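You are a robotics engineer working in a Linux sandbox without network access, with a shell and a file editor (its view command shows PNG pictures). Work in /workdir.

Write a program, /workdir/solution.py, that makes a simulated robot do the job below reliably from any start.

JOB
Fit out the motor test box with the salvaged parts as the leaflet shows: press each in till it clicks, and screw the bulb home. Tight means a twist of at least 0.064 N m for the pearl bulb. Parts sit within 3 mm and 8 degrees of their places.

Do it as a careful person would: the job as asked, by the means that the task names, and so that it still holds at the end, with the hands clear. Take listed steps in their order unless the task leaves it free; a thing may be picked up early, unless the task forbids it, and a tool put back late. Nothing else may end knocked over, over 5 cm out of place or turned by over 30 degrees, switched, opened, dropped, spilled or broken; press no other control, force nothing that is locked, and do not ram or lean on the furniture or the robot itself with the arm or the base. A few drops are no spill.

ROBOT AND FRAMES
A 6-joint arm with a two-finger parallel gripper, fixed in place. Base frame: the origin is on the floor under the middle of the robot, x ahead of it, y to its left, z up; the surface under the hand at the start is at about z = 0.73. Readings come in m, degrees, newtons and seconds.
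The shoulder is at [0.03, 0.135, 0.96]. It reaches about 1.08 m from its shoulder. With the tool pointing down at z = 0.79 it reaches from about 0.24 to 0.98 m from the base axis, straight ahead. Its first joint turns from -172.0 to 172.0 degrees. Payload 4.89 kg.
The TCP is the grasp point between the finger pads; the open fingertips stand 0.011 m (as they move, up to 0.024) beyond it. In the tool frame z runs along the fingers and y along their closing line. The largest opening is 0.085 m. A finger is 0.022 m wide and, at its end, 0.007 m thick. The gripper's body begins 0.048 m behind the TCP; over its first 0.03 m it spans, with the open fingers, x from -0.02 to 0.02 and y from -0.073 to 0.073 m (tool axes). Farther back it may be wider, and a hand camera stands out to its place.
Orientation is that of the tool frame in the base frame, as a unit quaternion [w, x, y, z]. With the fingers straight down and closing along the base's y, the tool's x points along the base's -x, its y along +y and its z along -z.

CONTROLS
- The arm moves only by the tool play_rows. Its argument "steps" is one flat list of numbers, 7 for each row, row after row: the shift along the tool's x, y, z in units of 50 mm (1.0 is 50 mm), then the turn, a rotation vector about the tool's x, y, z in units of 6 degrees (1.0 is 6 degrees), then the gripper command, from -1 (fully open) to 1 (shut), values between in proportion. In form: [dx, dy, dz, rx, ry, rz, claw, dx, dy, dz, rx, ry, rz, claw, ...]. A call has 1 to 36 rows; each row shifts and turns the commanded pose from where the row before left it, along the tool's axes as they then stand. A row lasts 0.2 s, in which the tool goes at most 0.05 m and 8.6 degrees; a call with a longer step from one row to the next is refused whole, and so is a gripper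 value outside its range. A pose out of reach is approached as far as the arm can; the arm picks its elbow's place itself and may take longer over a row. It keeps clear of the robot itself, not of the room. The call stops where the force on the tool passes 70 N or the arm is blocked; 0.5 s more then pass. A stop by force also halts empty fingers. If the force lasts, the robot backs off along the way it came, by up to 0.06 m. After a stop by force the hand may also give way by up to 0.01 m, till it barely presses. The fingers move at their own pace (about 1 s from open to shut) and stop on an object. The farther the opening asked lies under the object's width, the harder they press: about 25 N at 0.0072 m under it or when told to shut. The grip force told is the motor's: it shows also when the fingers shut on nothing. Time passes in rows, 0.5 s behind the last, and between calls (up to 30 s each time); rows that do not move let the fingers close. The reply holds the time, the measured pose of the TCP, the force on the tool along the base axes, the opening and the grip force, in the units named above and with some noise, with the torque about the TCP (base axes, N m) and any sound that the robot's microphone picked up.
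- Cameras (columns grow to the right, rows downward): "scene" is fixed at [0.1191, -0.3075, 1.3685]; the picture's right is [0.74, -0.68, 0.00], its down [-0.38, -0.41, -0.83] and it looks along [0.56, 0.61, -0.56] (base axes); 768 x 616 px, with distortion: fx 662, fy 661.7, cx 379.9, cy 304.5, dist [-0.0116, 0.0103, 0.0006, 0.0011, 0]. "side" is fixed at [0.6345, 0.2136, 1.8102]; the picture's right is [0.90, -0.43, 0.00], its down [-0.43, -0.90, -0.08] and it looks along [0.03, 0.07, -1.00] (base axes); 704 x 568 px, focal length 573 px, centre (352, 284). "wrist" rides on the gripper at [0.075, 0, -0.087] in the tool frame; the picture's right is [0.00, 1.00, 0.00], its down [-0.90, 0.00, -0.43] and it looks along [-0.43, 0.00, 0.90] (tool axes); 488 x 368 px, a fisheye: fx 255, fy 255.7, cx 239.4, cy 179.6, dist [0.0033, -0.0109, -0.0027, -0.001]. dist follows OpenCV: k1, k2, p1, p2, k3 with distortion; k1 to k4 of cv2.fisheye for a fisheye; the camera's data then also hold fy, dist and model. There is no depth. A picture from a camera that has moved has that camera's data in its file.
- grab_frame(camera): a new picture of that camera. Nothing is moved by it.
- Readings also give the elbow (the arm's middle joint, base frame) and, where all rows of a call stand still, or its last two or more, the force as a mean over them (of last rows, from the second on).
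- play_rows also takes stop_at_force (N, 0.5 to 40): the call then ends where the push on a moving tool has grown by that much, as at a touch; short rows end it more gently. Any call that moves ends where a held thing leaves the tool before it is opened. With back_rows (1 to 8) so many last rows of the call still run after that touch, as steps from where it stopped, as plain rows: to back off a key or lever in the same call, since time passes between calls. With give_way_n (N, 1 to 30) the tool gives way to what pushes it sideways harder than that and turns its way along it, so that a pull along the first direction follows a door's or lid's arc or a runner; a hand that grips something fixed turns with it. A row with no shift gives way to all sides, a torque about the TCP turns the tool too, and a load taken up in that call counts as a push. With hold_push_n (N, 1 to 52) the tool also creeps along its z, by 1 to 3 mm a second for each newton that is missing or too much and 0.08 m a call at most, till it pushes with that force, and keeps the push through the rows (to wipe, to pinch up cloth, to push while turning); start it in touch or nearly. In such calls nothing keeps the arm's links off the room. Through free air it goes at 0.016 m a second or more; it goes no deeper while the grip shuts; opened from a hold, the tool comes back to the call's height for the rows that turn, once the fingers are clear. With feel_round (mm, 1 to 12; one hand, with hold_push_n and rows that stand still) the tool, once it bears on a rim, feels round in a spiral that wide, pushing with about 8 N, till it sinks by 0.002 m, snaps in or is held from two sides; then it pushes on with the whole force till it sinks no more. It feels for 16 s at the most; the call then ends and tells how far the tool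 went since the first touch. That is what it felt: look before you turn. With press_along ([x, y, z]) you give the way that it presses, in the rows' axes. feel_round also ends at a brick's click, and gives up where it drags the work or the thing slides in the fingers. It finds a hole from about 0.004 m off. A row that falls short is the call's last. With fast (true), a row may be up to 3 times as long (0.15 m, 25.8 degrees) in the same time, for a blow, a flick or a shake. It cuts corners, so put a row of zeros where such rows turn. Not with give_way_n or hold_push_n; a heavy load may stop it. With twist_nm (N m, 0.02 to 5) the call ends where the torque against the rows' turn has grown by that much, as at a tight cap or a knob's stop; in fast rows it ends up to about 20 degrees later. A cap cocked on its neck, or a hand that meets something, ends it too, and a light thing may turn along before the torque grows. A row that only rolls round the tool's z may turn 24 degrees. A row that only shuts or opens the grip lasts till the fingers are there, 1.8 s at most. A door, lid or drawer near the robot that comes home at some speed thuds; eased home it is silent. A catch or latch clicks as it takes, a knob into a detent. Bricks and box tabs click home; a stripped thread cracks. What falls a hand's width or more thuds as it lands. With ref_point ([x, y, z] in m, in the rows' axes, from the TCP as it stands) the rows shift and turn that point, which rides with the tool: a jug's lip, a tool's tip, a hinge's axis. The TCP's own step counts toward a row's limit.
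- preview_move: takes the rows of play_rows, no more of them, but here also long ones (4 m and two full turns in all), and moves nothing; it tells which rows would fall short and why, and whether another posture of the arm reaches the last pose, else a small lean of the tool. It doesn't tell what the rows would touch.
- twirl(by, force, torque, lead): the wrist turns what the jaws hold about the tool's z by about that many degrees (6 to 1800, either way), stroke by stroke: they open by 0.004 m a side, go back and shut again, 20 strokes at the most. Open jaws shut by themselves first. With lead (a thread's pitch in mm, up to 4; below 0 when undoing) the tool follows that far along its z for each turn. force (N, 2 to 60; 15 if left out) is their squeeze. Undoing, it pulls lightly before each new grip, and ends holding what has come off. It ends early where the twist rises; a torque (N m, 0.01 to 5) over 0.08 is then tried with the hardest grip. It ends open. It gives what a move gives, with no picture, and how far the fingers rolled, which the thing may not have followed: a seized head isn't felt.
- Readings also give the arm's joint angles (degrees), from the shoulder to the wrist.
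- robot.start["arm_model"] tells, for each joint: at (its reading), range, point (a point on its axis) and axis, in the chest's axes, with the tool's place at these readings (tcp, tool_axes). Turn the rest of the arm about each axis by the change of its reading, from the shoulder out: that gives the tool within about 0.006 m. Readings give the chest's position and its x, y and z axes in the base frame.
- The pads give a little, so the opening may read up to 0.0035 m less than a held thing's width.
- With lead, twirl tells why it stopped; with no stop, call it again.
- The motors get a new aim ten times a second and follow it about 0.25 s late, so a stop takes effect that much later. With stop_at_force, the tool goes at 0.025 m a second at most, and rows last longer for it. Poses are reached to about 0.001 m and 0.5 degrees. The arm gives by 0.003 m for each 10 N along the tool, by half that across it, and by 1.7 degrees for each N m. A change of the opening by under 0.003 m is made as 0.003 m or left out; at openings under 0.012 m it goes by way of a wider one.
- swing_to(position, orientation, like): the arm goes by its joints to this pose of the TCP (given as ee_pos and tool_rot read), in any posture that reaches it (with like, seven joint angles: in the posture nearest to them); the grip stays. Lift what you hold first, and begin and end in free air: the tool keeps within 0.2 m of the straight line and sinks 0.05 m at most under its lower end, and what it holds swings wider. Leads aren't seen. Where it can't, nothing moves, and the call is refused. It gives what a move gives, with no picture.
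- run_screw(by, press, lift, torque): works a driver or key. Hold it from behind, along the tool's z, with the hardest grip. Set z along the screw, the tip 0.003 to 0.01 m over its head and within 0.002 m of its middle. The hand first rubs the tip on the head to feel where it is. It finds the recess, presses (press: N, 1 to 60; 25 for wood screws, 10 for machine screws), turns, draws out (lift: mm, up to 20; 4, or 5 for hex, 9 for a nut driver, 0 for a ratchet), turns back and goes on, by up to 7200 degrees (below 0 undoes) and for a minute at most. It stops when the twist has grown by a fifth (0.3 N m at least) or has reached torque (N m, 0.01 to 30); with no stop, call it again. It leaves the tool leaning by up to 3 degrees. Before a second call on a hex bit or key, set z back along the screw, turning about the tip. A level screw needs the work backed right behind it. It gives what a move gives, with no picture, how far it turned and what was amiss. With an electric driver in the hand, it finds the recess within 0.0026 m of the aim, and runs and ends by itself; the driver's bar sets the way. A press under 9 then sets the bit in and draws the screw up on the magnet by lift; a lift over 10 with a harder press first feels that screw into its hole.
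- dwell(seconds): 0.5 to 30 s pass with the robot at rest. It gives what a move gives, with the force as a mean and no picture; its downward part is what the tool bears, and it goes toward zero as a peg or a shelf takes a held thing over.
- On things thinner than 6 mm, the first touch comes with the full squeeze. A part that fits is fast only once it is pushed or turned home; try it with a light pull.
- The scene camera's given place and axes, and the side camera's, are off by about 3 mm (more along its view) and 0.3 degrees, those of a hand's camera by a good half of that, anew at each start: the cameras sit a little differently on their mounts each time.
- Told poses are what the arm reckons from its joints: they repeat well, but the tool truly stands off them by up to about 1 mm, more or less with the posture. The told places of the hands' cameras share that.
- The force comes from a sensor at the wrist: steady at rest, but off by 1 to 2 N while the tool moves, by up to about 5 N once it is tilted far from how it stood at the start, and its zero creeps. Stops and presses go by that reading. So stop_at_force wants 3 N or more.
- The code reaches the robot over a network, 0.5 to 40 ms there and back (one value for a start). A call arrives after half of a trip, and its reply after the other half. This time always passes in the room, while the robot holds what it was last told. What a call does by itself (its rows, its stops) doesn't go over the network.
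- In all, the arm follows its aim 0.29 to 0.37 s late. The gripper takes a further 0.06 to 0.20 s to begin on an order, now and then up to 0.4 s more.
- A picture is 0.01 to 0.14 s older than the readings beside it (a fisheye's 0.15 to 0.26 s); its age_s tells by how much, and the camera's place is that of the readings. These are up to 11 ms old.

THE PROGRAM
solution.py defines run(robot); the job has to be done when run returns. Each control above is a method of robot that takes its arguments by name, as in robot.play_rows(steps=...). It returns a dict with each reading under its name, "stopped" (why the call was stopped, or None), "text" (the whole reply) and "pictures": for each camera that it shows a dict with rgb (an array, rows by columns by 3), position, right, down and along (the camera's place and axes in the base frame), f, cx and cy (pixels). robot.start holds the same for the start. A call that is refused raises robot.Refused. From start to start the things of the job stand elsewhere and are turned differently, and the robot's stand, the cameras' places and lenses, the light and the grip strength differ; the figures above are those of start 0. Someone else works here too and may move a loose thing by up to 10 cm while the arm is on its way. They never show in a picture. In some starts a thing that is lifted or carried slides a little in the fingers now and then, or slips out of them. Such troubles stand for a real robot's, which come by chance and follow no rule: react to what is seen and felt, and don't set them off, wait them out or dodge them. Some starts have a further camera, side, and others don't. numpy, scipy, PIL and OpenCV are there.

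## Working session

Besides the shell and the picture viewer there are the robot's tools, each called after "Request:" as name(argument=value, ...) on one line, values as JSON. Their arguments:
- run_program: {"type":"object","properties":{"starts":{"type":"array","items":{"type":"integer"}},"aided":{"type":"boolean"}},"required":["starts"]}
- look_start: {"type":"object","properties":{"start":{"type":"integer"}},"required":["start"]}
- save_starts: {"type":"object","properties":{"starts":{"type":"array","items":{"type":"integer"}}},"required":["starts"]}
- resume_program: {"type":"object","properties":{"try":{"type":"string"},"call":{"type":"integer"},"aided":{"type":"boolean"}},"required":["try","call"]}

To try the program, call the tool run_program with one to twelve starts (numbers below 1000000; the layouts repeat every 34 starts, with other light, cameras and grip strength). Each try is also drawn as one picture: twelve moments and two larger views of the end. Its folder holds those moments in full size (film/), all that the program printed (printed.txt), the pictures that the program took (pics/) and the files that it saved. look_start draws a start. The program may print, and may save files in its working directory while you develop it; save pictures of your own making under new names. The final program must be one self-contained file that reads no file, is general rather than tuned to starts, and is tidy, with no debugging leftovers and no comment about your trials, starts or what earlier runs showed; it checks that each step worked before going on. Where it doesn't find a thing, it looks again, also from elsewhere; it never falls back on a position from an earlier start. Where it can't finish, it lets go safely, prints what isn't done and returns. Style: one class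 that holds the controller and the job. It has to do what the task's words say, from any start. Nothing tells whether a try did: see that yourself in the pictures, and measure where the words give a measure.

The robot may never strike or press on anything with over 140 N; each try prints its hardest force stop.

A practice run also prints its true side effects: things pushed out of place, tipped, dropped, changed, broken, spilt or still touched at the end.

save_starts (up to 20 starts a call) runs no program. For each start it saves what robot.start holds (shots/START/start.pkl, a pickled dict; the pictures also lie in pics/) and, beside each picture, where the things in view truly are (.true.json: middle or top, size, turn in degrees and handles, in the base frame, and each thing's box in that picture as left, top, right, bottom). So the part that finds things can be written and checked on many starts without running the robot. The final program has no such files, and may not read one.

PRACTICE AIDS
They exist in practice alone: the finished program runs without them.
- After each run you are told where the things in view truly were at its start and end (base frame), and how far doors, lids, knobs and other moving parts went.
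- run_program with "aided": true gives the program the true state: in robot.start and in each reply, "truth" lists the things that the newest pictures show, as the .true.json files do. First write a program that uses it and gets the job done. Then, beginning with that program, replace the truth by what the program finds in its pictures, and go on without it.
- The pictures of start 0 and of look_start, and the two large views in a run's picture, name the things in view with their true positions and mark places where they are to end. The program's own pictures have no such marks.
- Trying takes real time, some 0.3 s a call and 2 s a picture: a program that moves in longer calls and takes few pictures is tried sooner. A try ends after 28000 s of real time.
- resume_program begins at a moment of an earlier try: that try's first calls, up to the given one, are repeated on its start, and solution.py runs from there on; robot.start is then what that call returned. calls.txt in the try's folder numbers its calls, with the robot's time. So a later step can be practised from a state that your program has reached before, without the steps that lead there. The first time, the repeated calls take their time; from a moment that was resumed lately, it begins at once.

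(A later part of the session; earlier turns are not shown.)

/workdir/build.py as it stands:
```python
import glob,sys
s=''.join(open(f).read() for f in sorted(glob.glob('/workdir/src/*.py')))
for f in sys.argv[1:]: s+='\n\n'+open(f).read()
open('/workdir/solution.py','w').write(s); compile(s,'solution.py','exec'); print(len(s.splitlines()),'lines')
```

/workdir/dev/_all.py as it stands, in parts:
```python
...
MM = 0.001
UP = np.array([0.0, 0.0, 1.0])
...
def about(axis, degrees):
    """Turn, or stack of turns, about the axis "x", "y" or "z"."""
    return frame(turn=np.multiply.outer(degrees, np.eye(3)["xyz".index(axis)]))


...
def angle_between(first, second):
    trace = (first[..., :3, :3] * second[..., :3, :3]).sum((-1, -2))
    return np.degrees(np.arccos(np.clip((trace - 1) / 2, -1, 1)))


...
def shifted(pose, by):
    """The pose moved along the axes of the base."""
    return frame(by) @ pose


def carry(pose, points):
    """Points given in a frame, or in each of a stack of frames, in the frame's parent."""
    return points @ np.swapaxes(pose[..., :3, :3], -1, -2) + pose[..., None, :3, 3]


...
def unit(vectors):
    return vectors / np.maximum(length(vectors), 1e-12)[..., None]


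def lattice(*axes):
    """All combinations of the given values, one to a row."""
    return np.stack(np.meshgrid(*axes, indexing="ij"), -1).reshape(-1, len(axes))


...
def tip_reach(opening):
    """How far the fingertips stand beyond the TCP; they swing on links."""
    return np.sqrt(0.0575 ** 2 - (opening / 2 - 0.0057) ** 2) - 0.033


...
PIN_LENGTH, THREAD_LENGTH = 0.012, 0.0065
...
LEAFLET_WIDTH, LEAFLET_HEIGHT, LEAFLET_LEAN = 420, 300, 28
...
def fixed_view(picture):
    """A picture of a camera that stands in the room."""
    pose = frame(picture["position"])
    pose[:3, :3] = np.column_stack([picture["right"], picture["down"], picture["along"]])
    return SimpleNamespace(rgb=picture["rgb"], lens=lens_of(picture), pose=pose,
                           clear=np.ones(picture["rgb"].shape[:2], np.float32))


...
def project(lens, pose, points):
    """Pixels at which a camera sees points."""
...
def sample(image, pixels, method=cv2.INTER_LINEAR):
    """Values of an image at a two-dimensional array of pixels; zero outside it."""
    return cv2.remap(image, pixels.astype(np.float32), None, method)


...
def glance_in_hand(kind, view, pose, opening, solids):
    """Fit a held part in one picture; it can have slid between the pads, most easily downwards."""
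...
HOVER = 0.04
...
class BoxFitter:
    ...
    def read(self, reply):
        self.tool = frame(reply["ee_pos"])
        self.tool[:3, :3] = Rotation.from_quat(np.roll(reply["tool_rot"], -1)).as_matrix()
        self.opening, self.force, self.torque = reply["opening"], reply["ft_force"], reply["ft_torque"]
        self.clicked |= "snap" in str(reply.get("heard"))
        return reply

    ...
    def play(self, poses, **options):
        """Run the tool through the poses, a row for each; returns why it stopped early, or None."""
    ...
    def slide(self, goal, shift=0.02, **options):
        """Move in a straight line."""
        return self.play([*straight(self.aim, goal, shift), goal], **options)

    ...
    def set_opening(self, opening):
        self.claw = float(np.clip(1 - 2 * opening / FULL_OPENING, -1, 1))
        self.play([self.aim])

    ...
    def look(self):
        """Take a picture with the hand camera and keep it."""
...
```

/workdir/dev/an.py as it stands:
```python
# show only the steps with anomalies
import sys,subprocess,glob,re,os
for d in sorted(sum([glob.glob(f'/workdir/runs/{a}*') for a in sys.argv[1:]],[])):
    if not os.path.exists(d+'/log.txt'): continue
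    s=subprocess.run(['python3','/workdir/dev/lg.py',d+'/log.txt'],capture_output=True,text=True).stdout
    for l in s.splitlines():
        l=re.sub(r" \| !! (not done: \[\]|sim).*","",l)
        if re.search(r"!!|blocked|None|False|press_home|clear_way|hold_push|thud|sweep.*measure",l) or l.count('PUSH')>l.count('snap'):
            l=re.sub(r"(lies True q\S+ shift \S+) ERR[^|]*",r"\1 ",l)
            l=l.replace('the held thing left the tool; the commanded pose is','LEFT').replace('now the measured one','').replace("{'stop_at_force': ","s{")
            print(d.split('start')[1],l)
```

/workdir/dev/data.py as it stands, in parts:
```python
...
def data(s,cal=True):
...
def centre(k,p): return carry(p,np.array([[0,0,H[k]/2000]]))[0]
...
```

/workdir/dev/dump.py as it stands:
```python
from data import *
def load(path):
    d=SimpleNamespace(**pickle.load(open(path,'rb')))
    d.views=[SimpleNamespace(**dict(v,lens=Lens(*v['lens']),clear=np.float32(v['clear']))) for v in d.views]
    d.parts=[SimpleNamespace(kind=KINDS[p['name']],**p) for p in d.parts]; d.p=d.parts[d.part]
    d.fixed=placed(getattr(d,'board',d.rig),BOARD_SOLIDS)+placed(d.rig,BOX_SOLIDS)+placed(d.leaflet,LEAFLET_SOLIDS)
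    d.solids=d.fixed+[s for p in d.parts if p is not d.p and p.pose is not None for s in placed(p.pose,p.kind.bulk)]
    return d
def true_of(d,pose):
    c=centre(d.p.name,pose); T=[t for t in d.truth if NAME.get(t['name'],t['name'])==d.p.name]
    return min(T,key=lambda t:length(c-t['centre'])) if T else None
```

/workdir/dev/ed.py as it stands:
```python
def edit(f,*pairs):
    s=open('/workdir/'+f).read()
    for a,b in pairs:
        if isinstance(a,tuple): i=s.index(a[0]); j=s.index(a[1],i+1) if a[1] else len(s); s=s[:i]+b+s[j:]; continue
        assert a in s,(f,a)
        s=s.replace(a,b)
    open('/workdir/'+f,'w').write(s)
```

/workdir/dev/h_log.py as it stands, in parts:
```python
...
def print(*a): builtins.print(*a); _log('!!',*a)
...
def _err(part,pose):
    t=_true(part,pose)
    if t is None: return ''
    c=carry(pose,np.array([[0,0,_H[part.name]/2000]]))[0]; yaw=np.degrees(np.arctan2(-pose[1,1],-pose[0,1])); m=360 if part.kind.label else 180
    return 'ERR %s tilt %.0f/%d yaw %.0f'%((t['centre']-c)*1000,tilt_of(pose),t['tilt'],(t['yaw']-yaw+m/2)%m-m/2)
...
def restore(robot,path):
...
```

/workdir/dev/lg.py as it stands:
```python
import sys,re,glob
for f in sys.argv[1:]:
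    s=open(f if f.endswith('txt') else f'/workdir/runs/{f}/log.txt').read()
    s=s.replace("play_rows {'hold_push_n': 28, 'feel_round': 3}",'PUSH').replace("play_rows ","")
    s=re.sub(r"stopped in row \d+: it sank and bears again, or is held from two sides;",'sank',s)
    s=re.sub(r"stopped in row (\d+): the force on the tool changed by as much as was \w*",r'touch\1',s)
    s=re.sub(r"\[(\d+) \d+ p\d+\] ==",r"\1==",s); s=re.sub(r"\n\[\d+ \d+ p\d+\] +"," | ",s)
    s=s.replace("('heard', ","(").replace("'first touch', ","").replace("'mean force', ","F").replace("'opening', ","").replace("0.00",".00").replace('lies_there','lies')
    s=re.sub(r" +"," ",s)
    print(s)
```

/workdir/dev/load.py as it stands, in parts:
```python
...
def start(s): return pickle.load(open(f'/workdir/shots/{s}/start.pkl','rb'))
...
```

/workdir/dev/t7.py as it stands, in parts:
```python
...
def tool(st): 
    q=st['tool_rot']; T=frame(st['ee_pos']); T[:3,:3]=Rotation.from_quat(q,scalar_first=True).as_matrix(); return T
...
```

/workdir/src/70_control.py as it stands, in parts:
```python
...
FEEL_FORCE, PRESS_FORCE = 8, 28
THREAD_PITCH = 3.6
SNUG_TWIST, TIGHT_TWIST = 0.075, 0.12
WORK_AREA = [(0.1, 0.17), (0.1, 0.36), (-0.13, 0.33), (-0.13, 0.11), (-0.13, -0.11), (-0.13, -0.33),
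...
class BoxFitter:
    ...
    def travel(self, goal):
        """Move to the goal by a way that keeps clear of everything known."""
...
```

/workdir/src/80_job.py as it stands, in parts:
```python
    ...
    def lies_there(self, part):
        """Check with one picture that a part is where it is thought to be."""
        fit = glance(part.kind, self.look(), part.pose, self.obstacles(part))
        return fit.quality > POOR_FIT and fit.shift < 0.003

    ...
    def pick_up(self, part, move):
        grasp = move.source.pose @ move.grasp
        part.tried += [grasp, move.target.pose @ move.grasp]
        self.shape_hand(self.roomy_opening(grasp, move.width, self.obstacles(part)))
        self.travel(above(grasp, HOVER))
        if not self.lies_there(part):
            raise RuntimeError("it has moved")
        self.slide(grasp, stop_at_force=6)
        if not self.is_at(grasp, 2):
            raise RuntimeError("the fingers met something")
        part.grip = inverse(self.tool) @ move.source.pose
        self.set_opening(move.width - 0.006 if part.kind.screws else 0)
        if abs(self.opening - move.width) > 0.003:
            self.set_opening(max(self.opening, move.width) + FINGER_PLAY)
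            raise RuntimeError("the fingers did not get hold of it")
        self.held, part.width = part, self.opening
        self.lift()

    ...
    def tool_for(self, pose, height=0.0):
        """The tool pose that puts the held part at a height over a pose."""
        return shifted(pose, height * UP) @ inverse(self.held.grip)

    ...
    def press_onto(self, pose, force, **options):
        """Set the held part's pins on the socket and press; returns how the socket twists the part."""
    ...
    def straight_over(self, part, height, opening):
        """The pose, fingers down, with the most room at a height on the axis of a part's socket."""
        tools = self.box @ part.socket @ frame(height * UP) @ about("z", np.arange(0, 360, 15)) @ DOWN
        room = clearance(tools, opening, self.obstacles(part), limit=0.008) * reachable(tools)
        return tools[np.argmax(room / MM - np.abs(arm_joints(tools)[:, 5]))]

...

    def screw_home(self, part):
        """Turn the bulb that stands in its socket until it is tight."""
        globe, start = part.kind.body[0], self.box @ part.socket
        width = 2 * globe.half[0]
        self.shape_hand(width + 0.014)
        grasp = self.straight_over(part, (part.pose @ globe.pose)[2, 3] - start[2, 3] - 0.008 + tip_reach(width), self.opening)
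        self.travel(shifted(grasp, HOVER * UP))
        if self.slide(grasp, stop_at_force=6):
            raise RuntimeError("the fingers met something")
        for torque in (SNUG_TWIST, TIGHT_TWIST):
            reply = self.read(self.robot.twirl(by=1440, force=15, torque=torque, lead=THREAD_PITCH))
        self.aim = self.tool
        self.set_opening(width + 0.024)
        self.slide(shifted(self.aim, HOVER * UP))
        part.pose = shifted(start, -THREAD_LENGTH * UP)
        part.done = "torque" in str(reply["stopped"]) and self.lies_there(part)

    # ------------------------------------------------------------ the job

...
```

View /workdir/runs/023_start59/film.png

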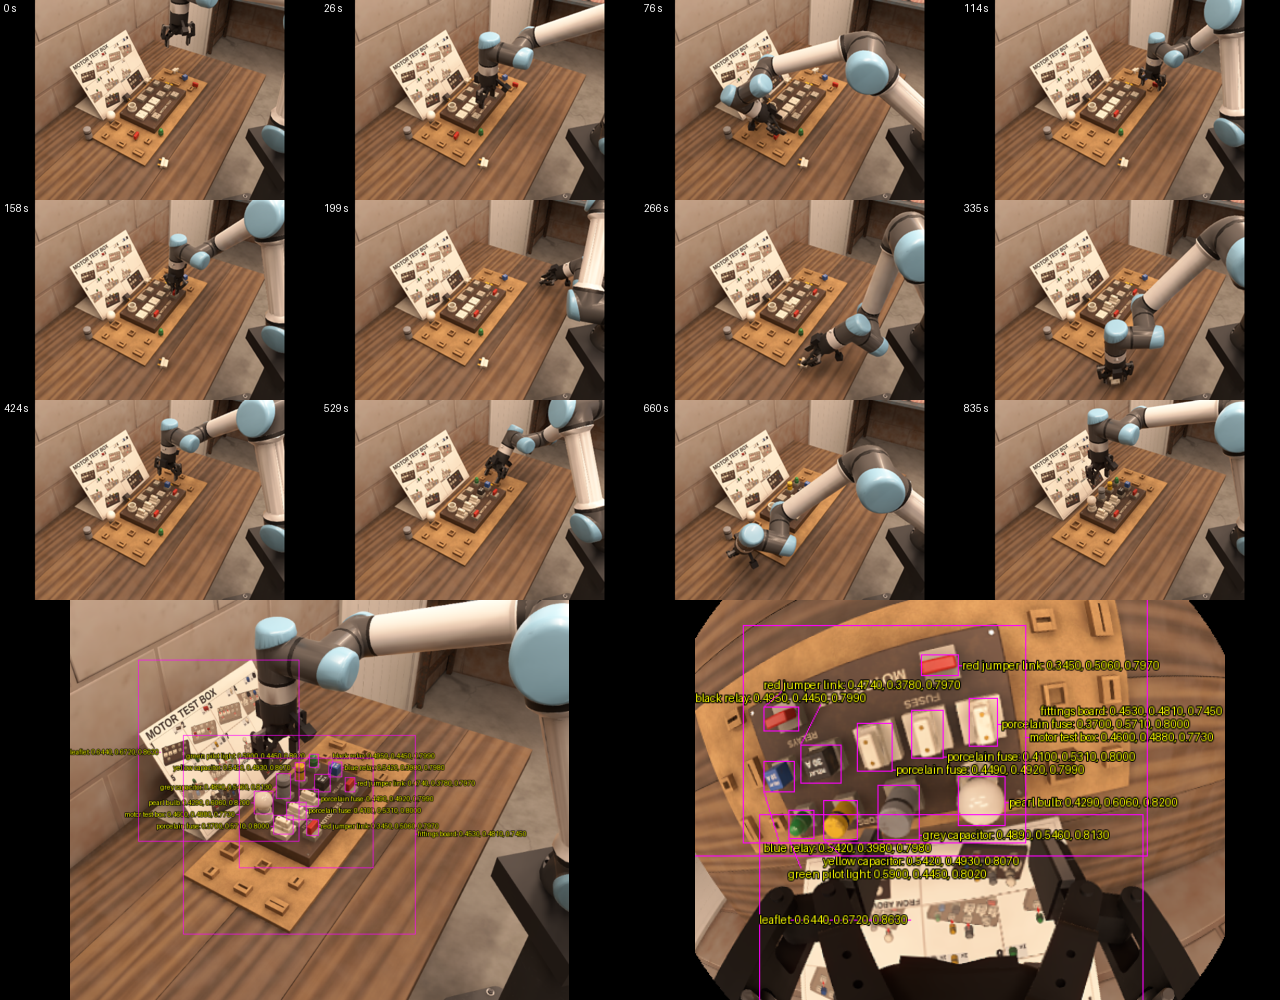

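View /workdir/pics/a.png

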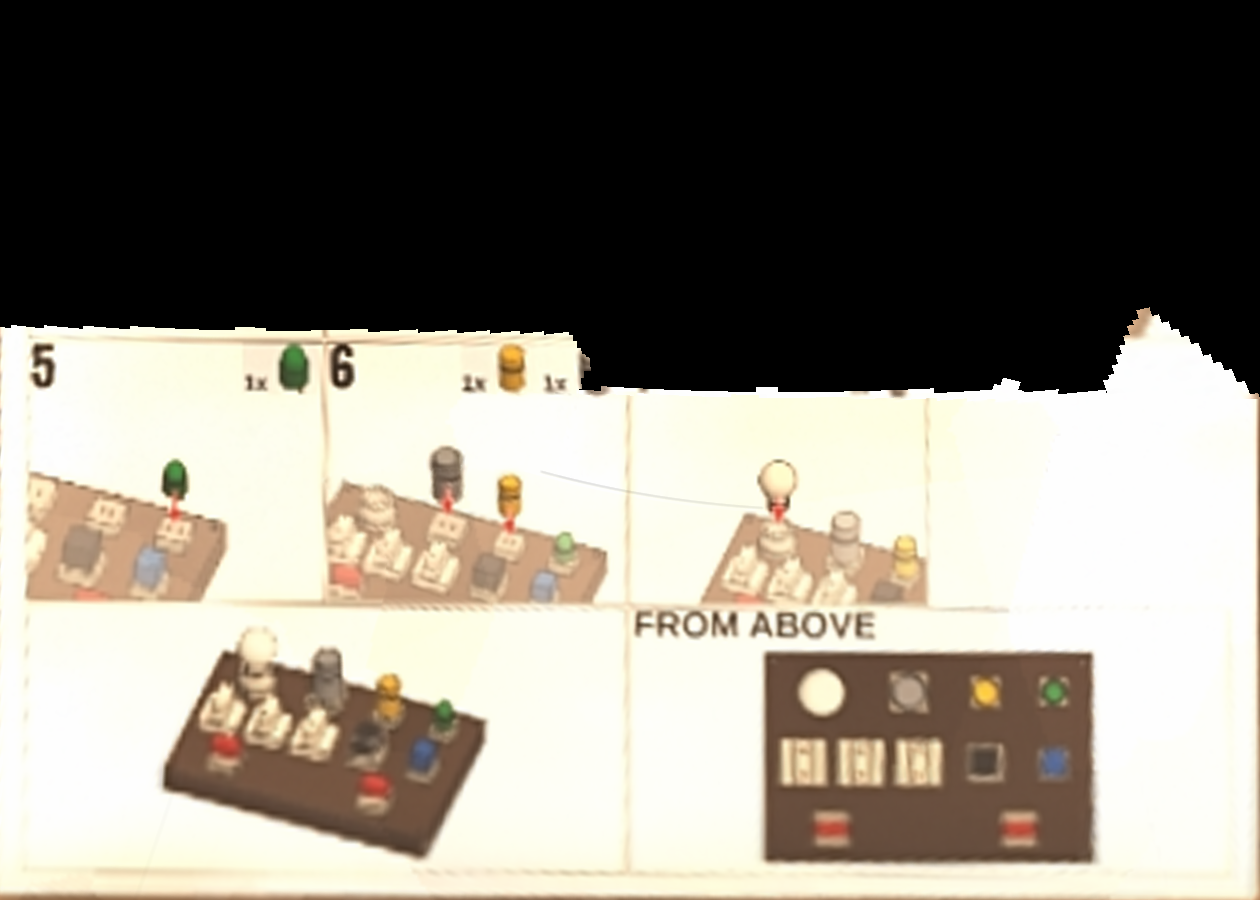

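```bash
cd /workdir && tail -14 runs/023_start32/calls.txt | cut -c1-200; ls runs/023_start32 | tr '\n' ' ' | cut -c1-1500; python3 - <<'E'
import re
s=open('/workdir/dev/an.py').read()
s=s.replace(r'(not done: \[\]|sim)',r'(All parts|sim)').replace('|hold_push|thud','|thud').replace("""            l=l.replace('the held""","""            l=re.sub(r"\\{'hold_push_n': 8\\}[^|]*\\| ","f ",l); l=re.sub(r"\\(F\\[[^)]*\\) ","",l)
            l=l.replace('the held""")
open('/workdir/dev/an.py','w').write(s)
E
```

```text
412 884.2 s grab_frame
413 887.8 s play_rows
414 887.9 s grab_frame
415 891.6 s play_rows
416 891.7 s grab_frame
417 894.5 s play_rows
418 900.3 s play_rows
419 902.8 s play_rows
420 965.1 s twirl
421 978.7 s twirl
422 980.0 s play_rows
423 981.5 s play_rows
424 981.5 s grab_frame
425 983.4 s play_rows
adv_026.pkl adv_043.pkl adv_064.pkl adv_086.pkl adv_104.pkl adv_125.pkl adv_149.pkl adv_168.pkl adv_189.pkl adv_214.pkl adv_235.pkl adv_256.pkl adv_277.pkl adv_318.pkl adv_348.pkl adv_366.pkl adv_390.pkl adv_409.pkl calls.txt film film.png hand_058.pkl hand_080.pkl hand_119.pkl hand_143.pkl hand_183.pkl hand_187.pkl hand_229.pkl hand_250.pkl hand_271.pkl hand_293.pkl hand_300.pkl hand_339.pkl hand_381.pkl hand_405.pkl lies_035.pkl lies_053.pkl lies_064.pkl lies_075.pkl lies_086.pkl lies_097.pkl lies_114.pkl lies_125.pkl lies_135.pkl lies_149.pkl lies_160.pkl lies_178.pkl lies_207.pkl lies_224.pkl lies_235.pkl lies_245.pkl lies_256.pkl lies_266.pkl lies_277.pkl lies_287.pkl lies_318.pkl lies_334.pkl lies_348.pkl lies_359.pkl lies_376.pkl lies_390.pkl lies_400.pkl lies_424.pkl log.txt meas_331.pkl pics printed.txt solution.py surv_026.pkl 
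```

```bash
cd /workdir && export OMP_NUM_THREADS=1 OPENBLAS_NUM_THREADS=1 && cat > dev/t41.py <<'E'
from data import *
ims=[]
for s in range(34):
    d=data(s); v=fixed_view(start(s)['pictures']['scene'])
    P=carry(d.leaflet@about('y',LEAFLET_LEAN),lattice([0],np.linspace(.21,-.21,220),np.linspace(.275,.095,110))).reshape(220,110,3).swapaxes(0,1)
    ims.append(sample(v.rgb,np.ascontiguousarray(project(v.lens,v.pose,P)),cv2.INTER_CUBIC))
ims+=[ims[0]*0]*(-len(ims)%5)
cv2.imwrite('pics/a.png',np.vstack([np.hstack(ims[i:i+5]) for i in range(0,len(ims),5)])[...,::-1])
E
python3 dev/t41.py; cat > dev/h_exp.py <<'E'
def run(robot):
    f,p=restore(robot,'/workdir/runs/023_start32/lies_424.pkl'); f.aim=f.tool; f.claw=-.5
    def rep(t):
        r=_R.dwell(seconds=1); f.read(r); f.look(); builtins.print(t,'roll %.1f'%r['joint angles'][6],r['ft_torque'][2],r.get('heard'),[(t['centre'][2],t['yaw']) for t in _R.truth if 'bulb' in t['name']])
    rep('open'); rep('open'); f.set_opening(0); rep('shut')
    for a in range(10): f.slide(f.aim@about('z',1)); rep(a+1)
    f.set_opening(.06); rep('open')
E
python3 build.py dev/h_log.py dev/h_exp.py
```

```text
1872 lines
```

View /workdir/pics/a.png

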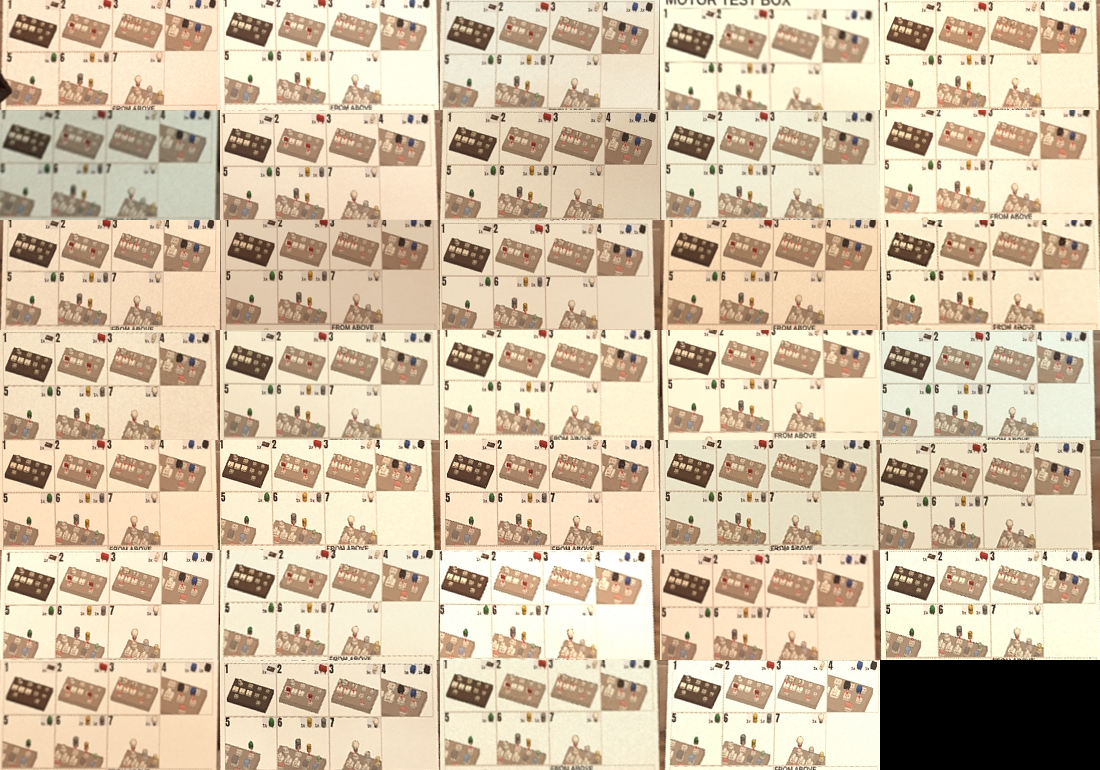

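Request:
resume_program(try="023_start32", call=421, aided=true)

```text
start 32: the program ran to its end; ended at 1016 s after 41 calls; force stops 0; side effects: none; picture: runs/024_start32/film.png
truly, at the start (base frame, m): porcelain fuse middle [0.572, 0.156, 0.765], turned -90.0 degrees; porcelain fuse middle [0.564, 0.595, 0.752], turned 61.0 degrees; porcelain fuse middle [0.736, -0.009, 0.74], turned -32.0 degrees; black relay middle [0.61, 0.585, 0.764], turned -90.0 degrees; blue relay middle [0.595, 0.108, 0.761], turned 99.0 degrees; grey capacitor middle [0.771, 0.744, 0.747], turned -15.0 degrees; yellow capacitor middle [0.747, 0.175, 0.77], turned 134.0 degrees; green pilot light middle [0.43, 0.595, 0.753], turned 90.0 degrees; red jumper link middle [0.566, 0.72, 0.736], turned 31.0 degrees; red jumper link middle [0.551, 0.053, 0.76], turned -143.0 degrees; pearl bulb middle [0.7, 0.585, 0.778], turned -90.0 degrees; motor test box middle [0.62, 0.37, 0.773], turned -90.0 degrees; fittings board middle [0.61, 0.37, 0.745], turned -90.0 degrees; leaflet middle [0.881, 0.395, 0.863], turned -90.0 degrees
truly, at the end (base frame, m): porcelain fuse middle [0.615, 0.38, 0.799], turned -90.0 degrees; porcelain fuse middle [0.615, 0.436, 0.8], turned 90.0 degrees; porcelain fuse middle [0.615, 0.492, 0.8], turned 90.0 degrees; black relay middle [0.614, 0.315, 0.799], turned -90.0 degrees; blue relay middle [0.614, 0.248, 0.798], turned -90.0 degrees; grey capacitor middle [0.682, 0.39, 0.813], turned 90.0 degrees; yellow capacitor middle [0.681, 0.315, 0.807], turned 91.0 degrees; green pilot light middle [0.681, 0.248, 0.802], turned 90.0 degrees; red jumper link middle [0.552, 0.465, 0.797], turned -91.0 degrees; red jumper link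 middle [0.551, 0.283, 0.797], turned 90.0 degrees; pearl bulb middle [0.682, 0.475, 0.82], turned -90.0 degrees; motor test box middle [0.619, 0.37, 0.773], turned -90.0 degrees; fittings board middle [0.609, 0.37, 0.745], turned -90.0 degrees; leaflet middle [0.881, 0.395, 0.863], turned -90.0 degrees
open roll 12.3 -0.01 None [(0.82, -86.0)]
open roll 12.3 -0.01 None [(0.82, -86.0)]
shut roll 12.1 0.09 None [(0.82, -86.0)]
1 roll 13.1 0.12 None [(0.82, -87.0)]
2 roll 13.9 0.12 None [(0.82, -88.0)]
3 roll 15.0 0.12 None [(0.82, -89.0)]
4 roll 15.9 0.27 None [(0.82, -90.0)]
5 roll 16.1 0.74 None [(0.82, -90.0)]
6 roll 16.8 0.87 None [(0.82, -90.0)]
7 roll 18.0 0.75 None [(0.82, -90.0)]
8 roll 19.0 0.72 None [(0.82, -90.0)]
9 roll 19.8 0.66 None [(0.82, -90.0)]
10 roll 21.1 0.69 None [(0.82, -90.0)]
open roll 22.1 -0.01 None [(0.82, -90.0)]
```

```bash
cd /workdir && cat > dev/h_exp.py <<'E'
def run(robot):
    f,p=restore(robot,'/workdir/runs/023_start32/lies_424.pkl'); f.aim=f.tool; f.claw=-.5
    def rep(t):
        r=_R.dwell(seconds=1); f.read(r); f.look(); builtins.print(t,'roll %.1f'%r['joint angles'][6],r['ft_torque'][2],r.get('heard'),[(t['centre'],t['yaw']) for t in _R.truth if 'bulb' in t['name']])
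    rep('open')
    for t in (.18,.18):
        r=_R.twirl(by=60,force=15,torque=t,lead=3.6); builtins.print({k:v for k,v in r.items() if k in('stopped','fingers rolled','heard','ft_torque') or 'twist' in k},list(r)); rep(t)
E
python3 build.py dev/h_log.py dev/h_exp.py
```

```text
1872 lines
```

Request:
resume_program(try="023_start32", call=421, aided=true)

```text
start 32: the program ran to its end; ended at 1011 s after 9 calls; force stops 0; side effects: none; picture: runs/025_start32/film.png
truly, at the start (base frame, m): porcelain fuse middle [0.572, 0.156, 0.765], turned -90.0 degrees; porcelain fuse middle [0.564, 0.595, 0.752], turned 61.0 degrees; porcelain fuse middle [0.736, -0.009, 0.74], turned -32.0 degrees; black relay middle [0.61, 0.585, 0.764], turned -90.0 degrees; blue relay middle [0.595, 0.108, 0.761], turned 99.0 degrees; grey capacitor middle [0.771, 0.744, 0.747], turned -15.0 degrees; yellow capacitor middle [0.747, 0.175, 0.77], turned 134.0 degrees; green pilot light middle [0.43, 0.595, 0.753], turned 90.0 degrees; red jumper link middle [0.566, 0.72, 0.736], turned 31.0 degrees; red jumper link middle [0.551, 0.053, 0.76], turned -143.0 degrees; pearl bulb middle [0.7, 0.585, 0.778], turned -90.0 degrees; motor test box middle [0.62, 0.37, 0.773], turned -90.0 degrees; fittings board middle [0.61, 0.37, 0.745], turned -90.0 degrees; leaflet middle [0.881, 0.395, 0.863], turned -90.0 degrees
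truly, at the end (base frame, m): porcelain fuse middle [0.615, 0.38, 0.799], turned -90.0 degrees; porcelain fuse middle [0.615, 0.436, 0.8], turned 90.0 degrees; porcelain fuse middle [0.615, 0.492, 0.8], turned 90.0 degrees; black relay middle [0.614, 0.315, 0.799], turned -90.0 degrees; blue relay middle [0.614, 0.248, 0.798], turned -90.0 degrees; grey capacitor middle [0.682, 0.39, 0.813], turned 90.0 degrees; yellow capacitor middle [0.681, 0.315, 0.807], turned 91.0 degrees; green pilot light middle [0.681, 0.248, 0.802], turned 90.0 degrees; red jumper link middle [0.552, 0.465, 0.797], turned -91.0 degrees; red jumper link middle [0.551, 0.283, 0.797], turned 90.0 degrees; pearl bulb middle [0.682, 0.475, 0.82], turned -86.0 degrees; motor test box middle [0.619, 0.37, 0.773], turned -90.0 degrees; fittings board middle [0.609, 0.37, 0.745], turned -90.0 degrees; leaflet middle [0.881, 0.395, 0.863], turned -90.0 degrees
open roll 12.3 -0.01 None [([0.682, 0.475, 0.82], -86.0)]
{'stopped': 'the twist at the wrist rose to the torque asked for', 'ft_torque': [-0.03, 0.12, -0.01], 'fingers rolled': 0.0} ['stopped', 'text', 'time', 'ee_pos', 'tool_rot', 'ft_force', 'mean force', 'ft_torque', 'opening', 'grip_force', 'joint angles', 'elbow', 'chest position', 'chest axes', 'fingers rolled', 'strokes', 'truth', 'pictures']
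0.18 roll 20.8 0.0 None [([0.682, 0.475, 0.82], -88.0)]
{'stopped': 'the twist at the wrist rose to the torque asked for', 'ft_torque': [-0.13, 0.2, 0.0], 'fingers rolled': 5.0} ['stopped', 'text', 'time', 'ee_pos', 'tool_rot', 'ft_force', 'mean force', 'ft_torque', 'opening', 'grip_force', 'joint angles', 'elbow', 'chest position', 'chest axes', 'fingers rolled', 'strokes', 'truth', 'pictures']
0.18 roll 29.2 -0.01 None [([0.682, 0.475, 0.82], -86.0)]
```

```bash
cd /workdir && cat > dev/h_exp.py <<'E'
def run(robot):
    f,p=restore(robot,'/workdir/runs/023_start32/lies_424.pkl'); f.aim=f.tool; f.claw=-.5
    def rep():
        r=_R.last; f.look(); builtins.print((round(r['joint angles'][6]),r['ft_torque'][2],[int(t['yaw']) for t in _R.truth if 'bulb' in t['name']][0]),end=' ')
    f.set_opening(0); rep()
    for a in range(6): f.slide(f.aim@about('z',-12)); rep()
    builtins.print()
    for a in [12]*2+[4]*12: f.slide(f.aim@about('z',a)); rep()
    builtins.print()
    builtins.print(f.play(f.aim@about('z',np.arange(1,37)*.3),twist_nm=.08)); rep()
    f.set_opening(.06); rep()
E
python3 build.py dev/h_log.py dev/h_exp.py
```

```text
1876 lines
```

Request:
resume_program(try="023_start32", call=421, aided=true)

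```text
start 32: the program ran to its end; ended at 1012 s after 47 calls; force stops 0; side effects: none; picture: runs/026_start32/film.png
truly, at the start (base frame, m): porcelain fuse middle [0.572, 0.156, 0.765], turned -90.0 degrees; porcelain fuse middle [0.564, 0.595, 0.752], turned 61.0 degrees; porcelain fuse middle [0.736, -0.009, 0.74], turned -32.0 degrees; black relay middle [0.61, 0.585, 0.764], turned -90.0 degrees; blue relay middle [0.595, 0.108, 0.761], turned 99.0 degrees; grey capacitor middle [0.771, 0.744, 0.747], turned -15.0 degrees; yellow capacitor middle [0.747, 0.175, 0.77], turned 134.0 degrees; green pilot light middle [0.43, 0.595, 0.753], turned 90.0 degrees; red jumper link middle [0.566, 0.72, 0.736], turned 31.0 degrees; red jumper link middle [0.551, 0.053, 0.76], turned -143.0 degrees; pearl bulb middle [0.7, 0.585, 0.778], turned -90.0 degrees; motor test box middle [0.62, 0.37, 0.773], turned -90.0 degrees; fittings board middle [0.61, 0.37, 0.745], turned -90.0 degrees; leaflet middle [0.881, 0.395, 0.863], turned -90.0 degrees
truly, at the end (base frame, m): porcelain fuse middle [0.615, 0.38, 0.799], turned -90.0 degrees; porcelain fuse middle [0.615, 0.436, 0.8], turned 90.0 degrees; porcelain fuse middle [0.615, 0.492, 0.8], turned 90.0 degrees; black relay middle [0.614, 0.315, 0.799], turned -90.0 degrees; blue relay middle [0.614, 0.248, 0.798], turned -90.0 degrees; grey capacitor middle [0.682, 0.39, 0.813], turned 90.0 degrees; yellow capacitor middle [0.681, 0.315, 0.807], turned 91.0 degrees; green pilot light middle [0.681, 0.248, 0.802], turned 90.0 degrees; red jumper link middle [0.552, 0.465, 0.797], turned -91.0 degrees; red jumper link middle [0.551, 0.283, 0.797], turned 90.0 degrees; pearl bulb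 middle [0.682, 0.475, 0.82], turned -90.0 degrees; motor test box middle [0.619, 0.37, 0.773], turned -90.0 degrees; fittings board middle [0.609, 0.37, 0.745], turned -90.0 degrees; leaflet middle [0.881, 0.395, 0.863], turned -90.0 degrees
(12, 0.04, -86) (0, -0.08, -75) (-12, -0.01, -63) (-24, -0.01, -51) (-36, -0.02, -39) (-48, -0.02, -27) (-60, -0.01, -15) 
(-48, 0.0, -26) (-36, 0.0, -39) (-32, 0.01, -43) (-28, 0.01, -47) (-24, 0.02, -51) (-20, -0.01, -55) (-16, 0.0, -59) (-12, 0.01, -63) (-8, 0.04, -67) (-4, 0.05, -71) (0, 0.07, -75) (4, 0.06, -79) (8, 0.09, -82) (12, 0.1, -86) 
stopped in row 16: the torque grew by the amount asked; the commanded pose is now the measured one
(16, 0.04, -90) (16, 0.0, -90)
```

```bash
cd /workdir && ls runs/023_start34/hand_* | tr '\n' ' '
cat > /tmp/e.py <<'E'
import sys; sys.path.insert(0,'/workdir/dev')
from ed import edit
edit('src/70_control.py',('0.075, 0.12','0.075, 0.15'))
edit('src/80_job.py',
('''    def screw_home(self, part):''','''    def tighten(self, width):
        """Turn the bulb on in small steps; tells whether the twist at the wrist has shown it to be tight."""
        free = self.torque[2]
        self.set_opening(width - LIGHT_SQUEEZE)
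        for _ in range(80):
            self.play([self.aim @ about("z", 0.5)])
            if self.torque[2] - free > TIGHT_TWIST:
                return True
        return False

    def screw_home(self, part):'''),
('move.width - 0.006 if','move.width - LIGHT_SQUEEZE if'),
(('        grasp = self.straight_over(part, (part.pose','    # ------------------------------------------------------------ the job'),
'''        equator = (part.pose @ globe.pose)[2, 3] - start[2, 3]
        grasp = self.straight_over(part, equator - 0.008 + tip_reach(width), self.opening)
        self.travel(shifted(grasp, HOVER * UP))
        if self.slide(grasp, stop_at_force=6):
            raise RuntimeError("the fingers met something")
        self.read(self.robot.twirl(by=1440, force=15, torque=SNUG_TWIST, lead=THREAD_PITCH))
        self.aim = self.tool
        left_over = part.pose[2, 3] - start[2, 3] + THREAD_LENGTH - (grasp[2, 3] - self.tool[2, 3])
        tight = self.tighten(width)
        self.set_opening(width + 0.024)
        self.slide(shifted(self.aim, HOVER * UP))
        part.pose = shifted(start, -THREAD_LENGTH * UP)
        part.done = tight and left_over < 0.0025 and self.lies_there(part)

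'''))
edit('src/70_control.py',('THREAD_PITCH = 3.6\n','LIGHT_SQUEEZE = 0.006\nTHREAD_PITCH = 3.6\n'))
E
python3 /tmp/e.py
cat > dev/h_exp.py <<'E'
import os
def run(robot):
    st=os.getcwd().split('start')[-1]
    f,p=restore(robot,{'32':'/workdir/runs/023_start32/hand_183.pkl','34':'/workdir/runs/023_start34/hand_270.pkl'}[st])
    S=f.box@p.socket@about('z',[0,180]); pose=S[angle_between(S,f.tool@p.grip).argmin()]
    def peck(x,y,a,F=8):
        q=shifted(pose,(x*MM,y*MM,0))@about('z',a); tw=f.press_onto(q,F); d=12-((f.tool@p.grip)[2,3]-pose[2,3])*1000; Fo=np.array(f.force)
        f.slide(f.tool_for(q,.022)); f.look()
        builtins.print(x,y,a,'d%.1f tw%d'%(d,tw*1000),Fo-f.force,_err(p,f.tool@p.grip)[4:].replace('tilt ','').replace('yaw ','').replace('  ',' '))
    if st=='32':
        for x,y in((0,0),(0,1),(0,2),(0,3),(0,4),(0,-1),(0,-2),(1,1),(2,1),(3,1),(-2,1),(-3,1),(0,0)): peck(x,y,0)
    else:
        for x,y,a in [(0,0,a) for a in(8,4,0,-4,-8,-11,-14,-18,-22)]+[(1.5,0,-11),(-1.5,0,-11),(0,1.5,-11),(0,-1.5,-11),(1.5,0,0),(-1.5,0,0),(0,1.5,0),(0,-1.5,0)]: peck(x,y,a)
E
python3 build.py dev/h_log.py dev/h_exp.py
```

```text
runs/023_start34/hand_059.pkl runs/023_start34/hand_080.pkl runs/023_start34/hand_120.pkl runs/023_start34/hand_143.pkl runs/023_start34/hand_165.pkl runs/023_start34/hand_187.pkl runs/023_start34/hand_227.pkl runs/023_start34/hand_270.pkl runs/023_start34/hand_280.pkl runs/023_start34/hand_315.pkl runs/023_start34/hand_371.pkl runs/023_start34/hand_408.pkl runs/023_start34/hand_432.pkl 1891 lines
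```

Request:
resume_program(try="023_start32", call=183, aided=true)

```text
start 32: the program ran to its end; ended at 479 s after 66 calls; force stops 0; side effects: tb fuse2 is still touched; picture: runs/027_start32/film.png
truly, at the start (base frame, m): porcelain fuse middle [0.572, 0.156, 0.765], turned -90.0 degrees; porcelain fuse middle [0.564, 0.595, 0.752], turned 61.0 degrees; porcelain fuse middle [0.736, -0.009, 0.74], turned -32.0 degrees; black relay middle [0.61, 0.585, 0.764], turned -90.0 degrees; blue relay middle [0.595, 0.108, 0.761], turned 99.0 degrees; grey capacitor middle [0.771, 0.744, 0.747], turned -15.0 degrees; yellow capacitor middle [0.747, 0.175, 0.77], turned 134.0 degrees; green pilot light middle [0.43, 0.595, 0.753], turned 90.0 degrees; red jumper link middle [0.566, 0.72, 0.736], turned 31.0 degrees; red jumper link middle [0.551, 0.053, 0.76], turned -143.0 degrees; pearl bulb middle [0.7, 0.585, 0.778], turned -90.0 degrees; motor test box middle [0.62, 0.37, 0.773], turned -90.0 degrees; fittings board middle [0.61, 0.37, 0.745], turned -90.0 degrees; leaflet middle [0.881, 0.395, 0.863], turned -90.0 degrees
truly, at the end (base frame, m): porcelain fuse middle [0.614, 0.38, 0.799], turned -90.0 degrees; porcelain fuse middle [0.615, 0.436, 0.8], turned 90.0 degrees; porcelain fuse middle [0.615, 0.49, 0.821], turned 90.0 degrees; black relay middle [0.61, 0.585, 0.764], turned -90.0 degrees; blue relay middle [0.593, 0.108, 0.761], turned 99.0 degrees; grey capacitor middle [0.771, 0.744, 0.747], turned -15.0 degrees; yellow capacitor middle [0.746, 0.175, 0.77], turned 134.0 degrees; green pilot light middle [0.43, 0.595, 0.753], turned 90.0 degrees; red jumper link middle [0.552, 0.465, 0.797], turned -91.0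 degrees; red jumper link middle [0.551, 0.283, 0.797], turned 90.0 degrees; pearl bulb middle [0.7, 0.585, 0.778], turned -90.0 degrees; motor test box middle [0.619, 0.37, 0.773], turned -90.0 degrees; fittings board middle [0.609, 0.37, 0.745], turned -90.0 degrees; leaflet middle [0.881, 0.395, 0.863], turned -90.0 degrees
0 0 0 d-0.4 tw52 [-0.9 -0.9  9.4] [ 0.6 -1.1 -0. ] 0/2 0
0 1 0 d6.0 tw-11 [-0.3  1.6  7.6] [ 0.9 -1.4 -0.8] 0/2 -0
0 2 0 d6.1 tw-32 [-2.8  0.6  8.8] [ 0.1 -0.9 -0.9] 0/2 -1
0 3 0 d6.2 tw9 [-0.8 -1.3 10.2] [ 1.2 -1.5 0.2] 0/2 -0
0 4 0 d5.6 tw16 [-0.8 -0.7 10.2] [ 0.4 -1.6 0.3] 0/3 -1
0 -1 0 d0.5 tw83 [-1.1  0.1  8.9] [ 0.8 -2.1 0. ] 0/5 -0
0 -2 0 d0.6 tw-125 [-0.7  1.8 10.5] [ 0.5 -2.6 0.1] 0/5 -0
1 1 0 d1.0 tw15 [-0.3  2.2  8.8] [ 1.2 -2.2 0.4] 0/7 -0
2 1 0 d1.0 tw5 [-0.5  1.   9.4] [ 0.7 -2.3 0.3] 0/8 -1
3 1 0 d1.4 tw-34 [ 0.  -0.1  8.8] [ 0.9 -2.7 0.6] 0/9 -1
-2 1 0 d1.4 tw83 [-3.2  0.1  9.1] [ 1.2 -3.  1. ] 0/10 -0
-3 1 0 d3.5 tw29 [1.9 0.7 9. ] [ 0.6 -2.1 2.7] 0/14 0
0 0 0 d3.7 tw-39 [-0.4 -1.7  9.1] [ 0.6 -2.6 3.1] 1/14 -0
```

Request:
resume_program(try="023_start34", call=270, aided=true)

```text
start 34: the program ran to its end; ended at 676 s after 86 calls; force stops 0; side effects: tb pilot is still touched; picture: runs/028_start34/film.png
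truly, at the start (base frame, m): porcelain fuse middle [0.817, 0.063, 0.741], turned -3.0 degrees; porcelain fuse middle [0.479, 0.614, 0.752], turned -130.0 degrees; porcelain fuse middle [0.811, -0.037, 0.75], turned 12.0 degrees; black relay middle [0.707, 0.474, 0.756], turned 25.0 degrees; blue relay middle [0.742, -0.085, 0.742], turned -4.0 degrees; grey capacitor middle [0.705, 0.574, 0.776], turned -144.0 degrees; yellow capacitor middle [0.679, 0.089, 0.768], turned 60.0 degrees; green pilot light middle [0.551, 0.532, 0.757], turned -9.0 degrees; red jumper link middle [0.635, 0.634, 0.736], turned 24.0 degrees; red jumper link middle [0.476, 0.07, 0.748], turned -57.0 degrees; pearl bulb middle [0.75, 0.485, 0.778], turned -90.0 degrees
truly, at the end (base frame, m): porcelain fuse middle [0.665, 0.336, 0.799], turned 90.0 degrees; porcelain fuse middle [0.665, 0.392, 0.799], turned 90.0 degrees; porcelain fuse middle [0.666, 0.28, 0.799], turned -90.0 degrees; black relay middle [0.665, 0.215, 0.799], turned -90.0 degrees; blue relay middle [0.666, 0.148, 0.798], turned -90.0 degrees; grey capacitor middle [0.705, 0.574, 0.776], turned -144.0 degrees; yellow capacitor middle [0.678, 0.089, 0.768], turned 52.0 degrees; green pilot light middle [0.732, 0.146, 0.817], turned -79.0 degrees; red jumper link middle [0.602, 0.364, 0.797], turned -90.0 degrees; red jumper link middle [0.602, 0.182, 0.797], turned -90.0 degrees; pearl bulb middle [0.75, 0.485, 0.778], turned -90.0 degrees; motor test box middle [0.67, 0.27, 0.773], turned -90.0 degrees; fittings board middle [0.66, 0.27, 0.745], turned -90.0 degrees; leaflet middle [0.928, 0.353, 0.863], turned -93.0 degrees
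0 0 8 d-1.4 tw-14 [-1.5  0.5  8.6] [ 0.9 -0.6 -1.5] 0/1 11
0 0 4 d-1.4 tw-9 [-1.7  0.3  6.1] [ 1.1 0.2 -1. ] 0/1 11
0 0 0 d-0.9 tw-30 [-1.3  0.   8.8] [ 0. -0.5 -1.7] 0/1 11
0 0 -4 d-0.5 tw-24 [0.5 1.3 7.4] [ 0.8 0. -1.3] 0/2 11
0 0 -8 d0.1 tw-1 [-1.8 -0.3  6.6] [ 1.2 -0. -1.2] 0/2 11
0 0 -11 d4.3 tw47 [-1.2 -0.1  6.4] [ 0.6 -0.1 -1.7] 0/2 11
0 0 -14 d-0.3 tw84 [-0.7  0.5  8.4] [ 0.2 -0.2 -1.9] 0/1 11
0 0 -18 d-0.2 tw39 [-1.4 -0.6  8.2] [ 0.5 -0.5 -1.3] 0/0 11
0 0 -22 d-0.7 tw76 [-2.2 -0.2  8.7] [ 0.1 -0.7 -1.4] 0/0 11
1.5 0 -11 d0.3 tw27 [-2.4  1.9  6.9] [ 0.1 -0.6 -1.5] 0/1 11
-1.5 0 -11 d-1.4 tw-25 [-1.7  1.1  8.8] [ 1. -0.6 -1.2] 0/1 11
0 1.5 -11 d0.2 tw42 [-2.  -1.9  8.6] [ 0.3 -0. -1. ] 0/2 11
0 -1.5 -11 d-0.3 tw24 [-2.4  2.1  9.5] [ 0.3 -0.5 -1.6] 0/1 11
1.5 0 0 d-1.6 tw33 [-2.1 -0.1  7.2] [ 0.4 0. -1.5] 0/1 11
-1.5 0 0 d-2.8 tw17 [-1.8  0.2  8.7] [ 1. -0.6 -3.2] 0/2 11
0 1.5 0 d-2.2 tw-54 [-1.5 -0.5  9. ] [ 0.3 0.1 -3.2] 0/2 11
0 -1.5 0 d-2.8 tw23 [-2.2 -0.6  9. ] [ 0.2 -0.7 -3.5] 0/2 11
```

```bash
cd /workdir && export OMP_NUM_THREADS=1 OPENBLAS_NUM_THREADS=1 && cat > dev/t42.py <<'E'
from dump import *
from collections import defaultdict
A=defaultdict(list)
for r in sorted(glob.glob('runs/023_*')+glob.glob('runs/015_*')):
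    last=-99; off=None
    for f in sorted(glob.glob(r+'/hand_*.pkl')):
        d=load(f)
        if d.n-last<12: continue
        last=d.n; v=d.views[0]; k=d.p.kind; P=v.tool@d.grip0; t=true_of(d,P)
        b=[x for x in d.truth if 'test box' in x['name']]
        if t is None or not b or k.screws: continue
        off=d.rig[:3,3]-(*b[0]['centre'][:2],.73)
        fit=glance_in_hand(k,v,P,d.opening,d.solids); ac=unit(np.cross(UP,v.tool[:3,1])); 
        lean=np.degrees(np.arcsin(v.tool[:3,2]@ac))
        A[(d.p.name,int(np.sign(round(lean/40))))].append((((t['centre']+off-centre(d.p.name,P))@ac)*1000,((t['centre']+off-centre(d.p.name,fit.pose))@ac)*1000,(fit.pose[:3,3]-P[:3,3])@ac*1000,t['tilt']))
for k,v in sorted(A.items()):
    v=np.array(v); v=v[np.abs(v[:,0])<3]
    if len(v): print(k,len(v),'before %.1f+-%.1f after %.1f+-%.1f tipshift %.1f+-%.1f tilt %.1f'%(v[:,0].mean(),v[:,0].std(),v[:,1].mean(),v[:,1].std(),v[:,2].mean(),v[:,2].std(),v[:,3].mean()))
E
python3 dev/t42.py
```

```text
('black relay', -1) 3 before 0.1+-0.4 after 1.4+-0.6 tipshift -1.5+-0.6 tilt 1.0
('black relay', 0) 15 before 0.1+-0.4 after -0.2+-0.4 tipshift 0.3+-0.4 tilt 0.3
('black relay', 1) 5 before -0.2+-0.5 after -1.0+-1.7 tipshift 0.8+-1.4 tilt 0.4
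('blue relay', -1) 1 before -0.6+-0.0 after 0.2+-0.0 tipshift -0.8+-0.0 tilt 1.0
('blue relay', 0) 17 before -0.1+-0.5 after 0.2+-0.4 tipshift -0.3+-0.3 tilt 0.2
('blue relay', 1) 6 before 0.1+-0.3 after -0.4+-0.3 tipshift 0.4+-0.3 tilt 0.5
('fuse', -1) 36 before -0.4+-0.6 after -0.5+-0.9 tipshift 0.0+-0.8 tilt 0.8
('fuse', 0) 20 before -0.0+-0.5 after -0.1+-0.5 tipshift 0.1+-0.4 tilt 0.4
('fuse', 1) 20 before 0.5+-0.5 after -0.1+-0.7 tipshift 0.5+-0.7 tilt 0.5
('grey capacitor', -1) 7 before -0.3+-0.5 after 0.6+-1.6 tipshift -1.2+-1.3 tilt 0.7
('grey capacitor', 0) 10 before 0.1+-0.3 after 0.1+-0.5 tipshift 0.0+-0.2 tilt 0.6
('grey capacitor', 1) 13 before 0.6+-0.6 after 0.3+-0.5 tipshift 0.3+-0.3 tilt 0.3
('jumper link', -1) 8 before -0.4+-0.7 after 0.7+-0.7 tipshift -1.2+-1.1 tilt 0.8
('jumper link', 0) 32 before -0.1+-0.5 after 0.1+-0.5 tipshift -0.2+-0.4 tilt 0.2
('jumper link', 1) 7 before 0.0+-0.2 after -0.7+-0.3 tipshift 0.7+-0.2 tilt 0.9
('pilot light', -1) 6 before -0.2+-0.3 after 1.2+-0.8 tipshift -1.5+-0.8 tilt 0.7
('pilot light', 0) 17 before 0.1+-0.4 after 0.1+-0.4 tipshift -0.0+-0.4 tilt 0.4
('pilot light', 1) 2 before -0.6+-0.1 after -0.5+-0.4 tipshift -0.1+-0.3 tilt 0.5
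('yellow capacitor', -1) 7 before -0.4+-0.6 after 0.7+-0.6 tipshift -1.2+-0.7 tilt 0.6
('yellow capacitor', 0) 14 before 0.1+-0.5 after 1.0+-0.4 tipshift -0.8+-0.3 tilt 0.1
('yellow capacitor', 1) 5 before 0.2+-0.4 after -0.4+-0.5 tipshift 0.8+-0.3 tilt 0.4
```

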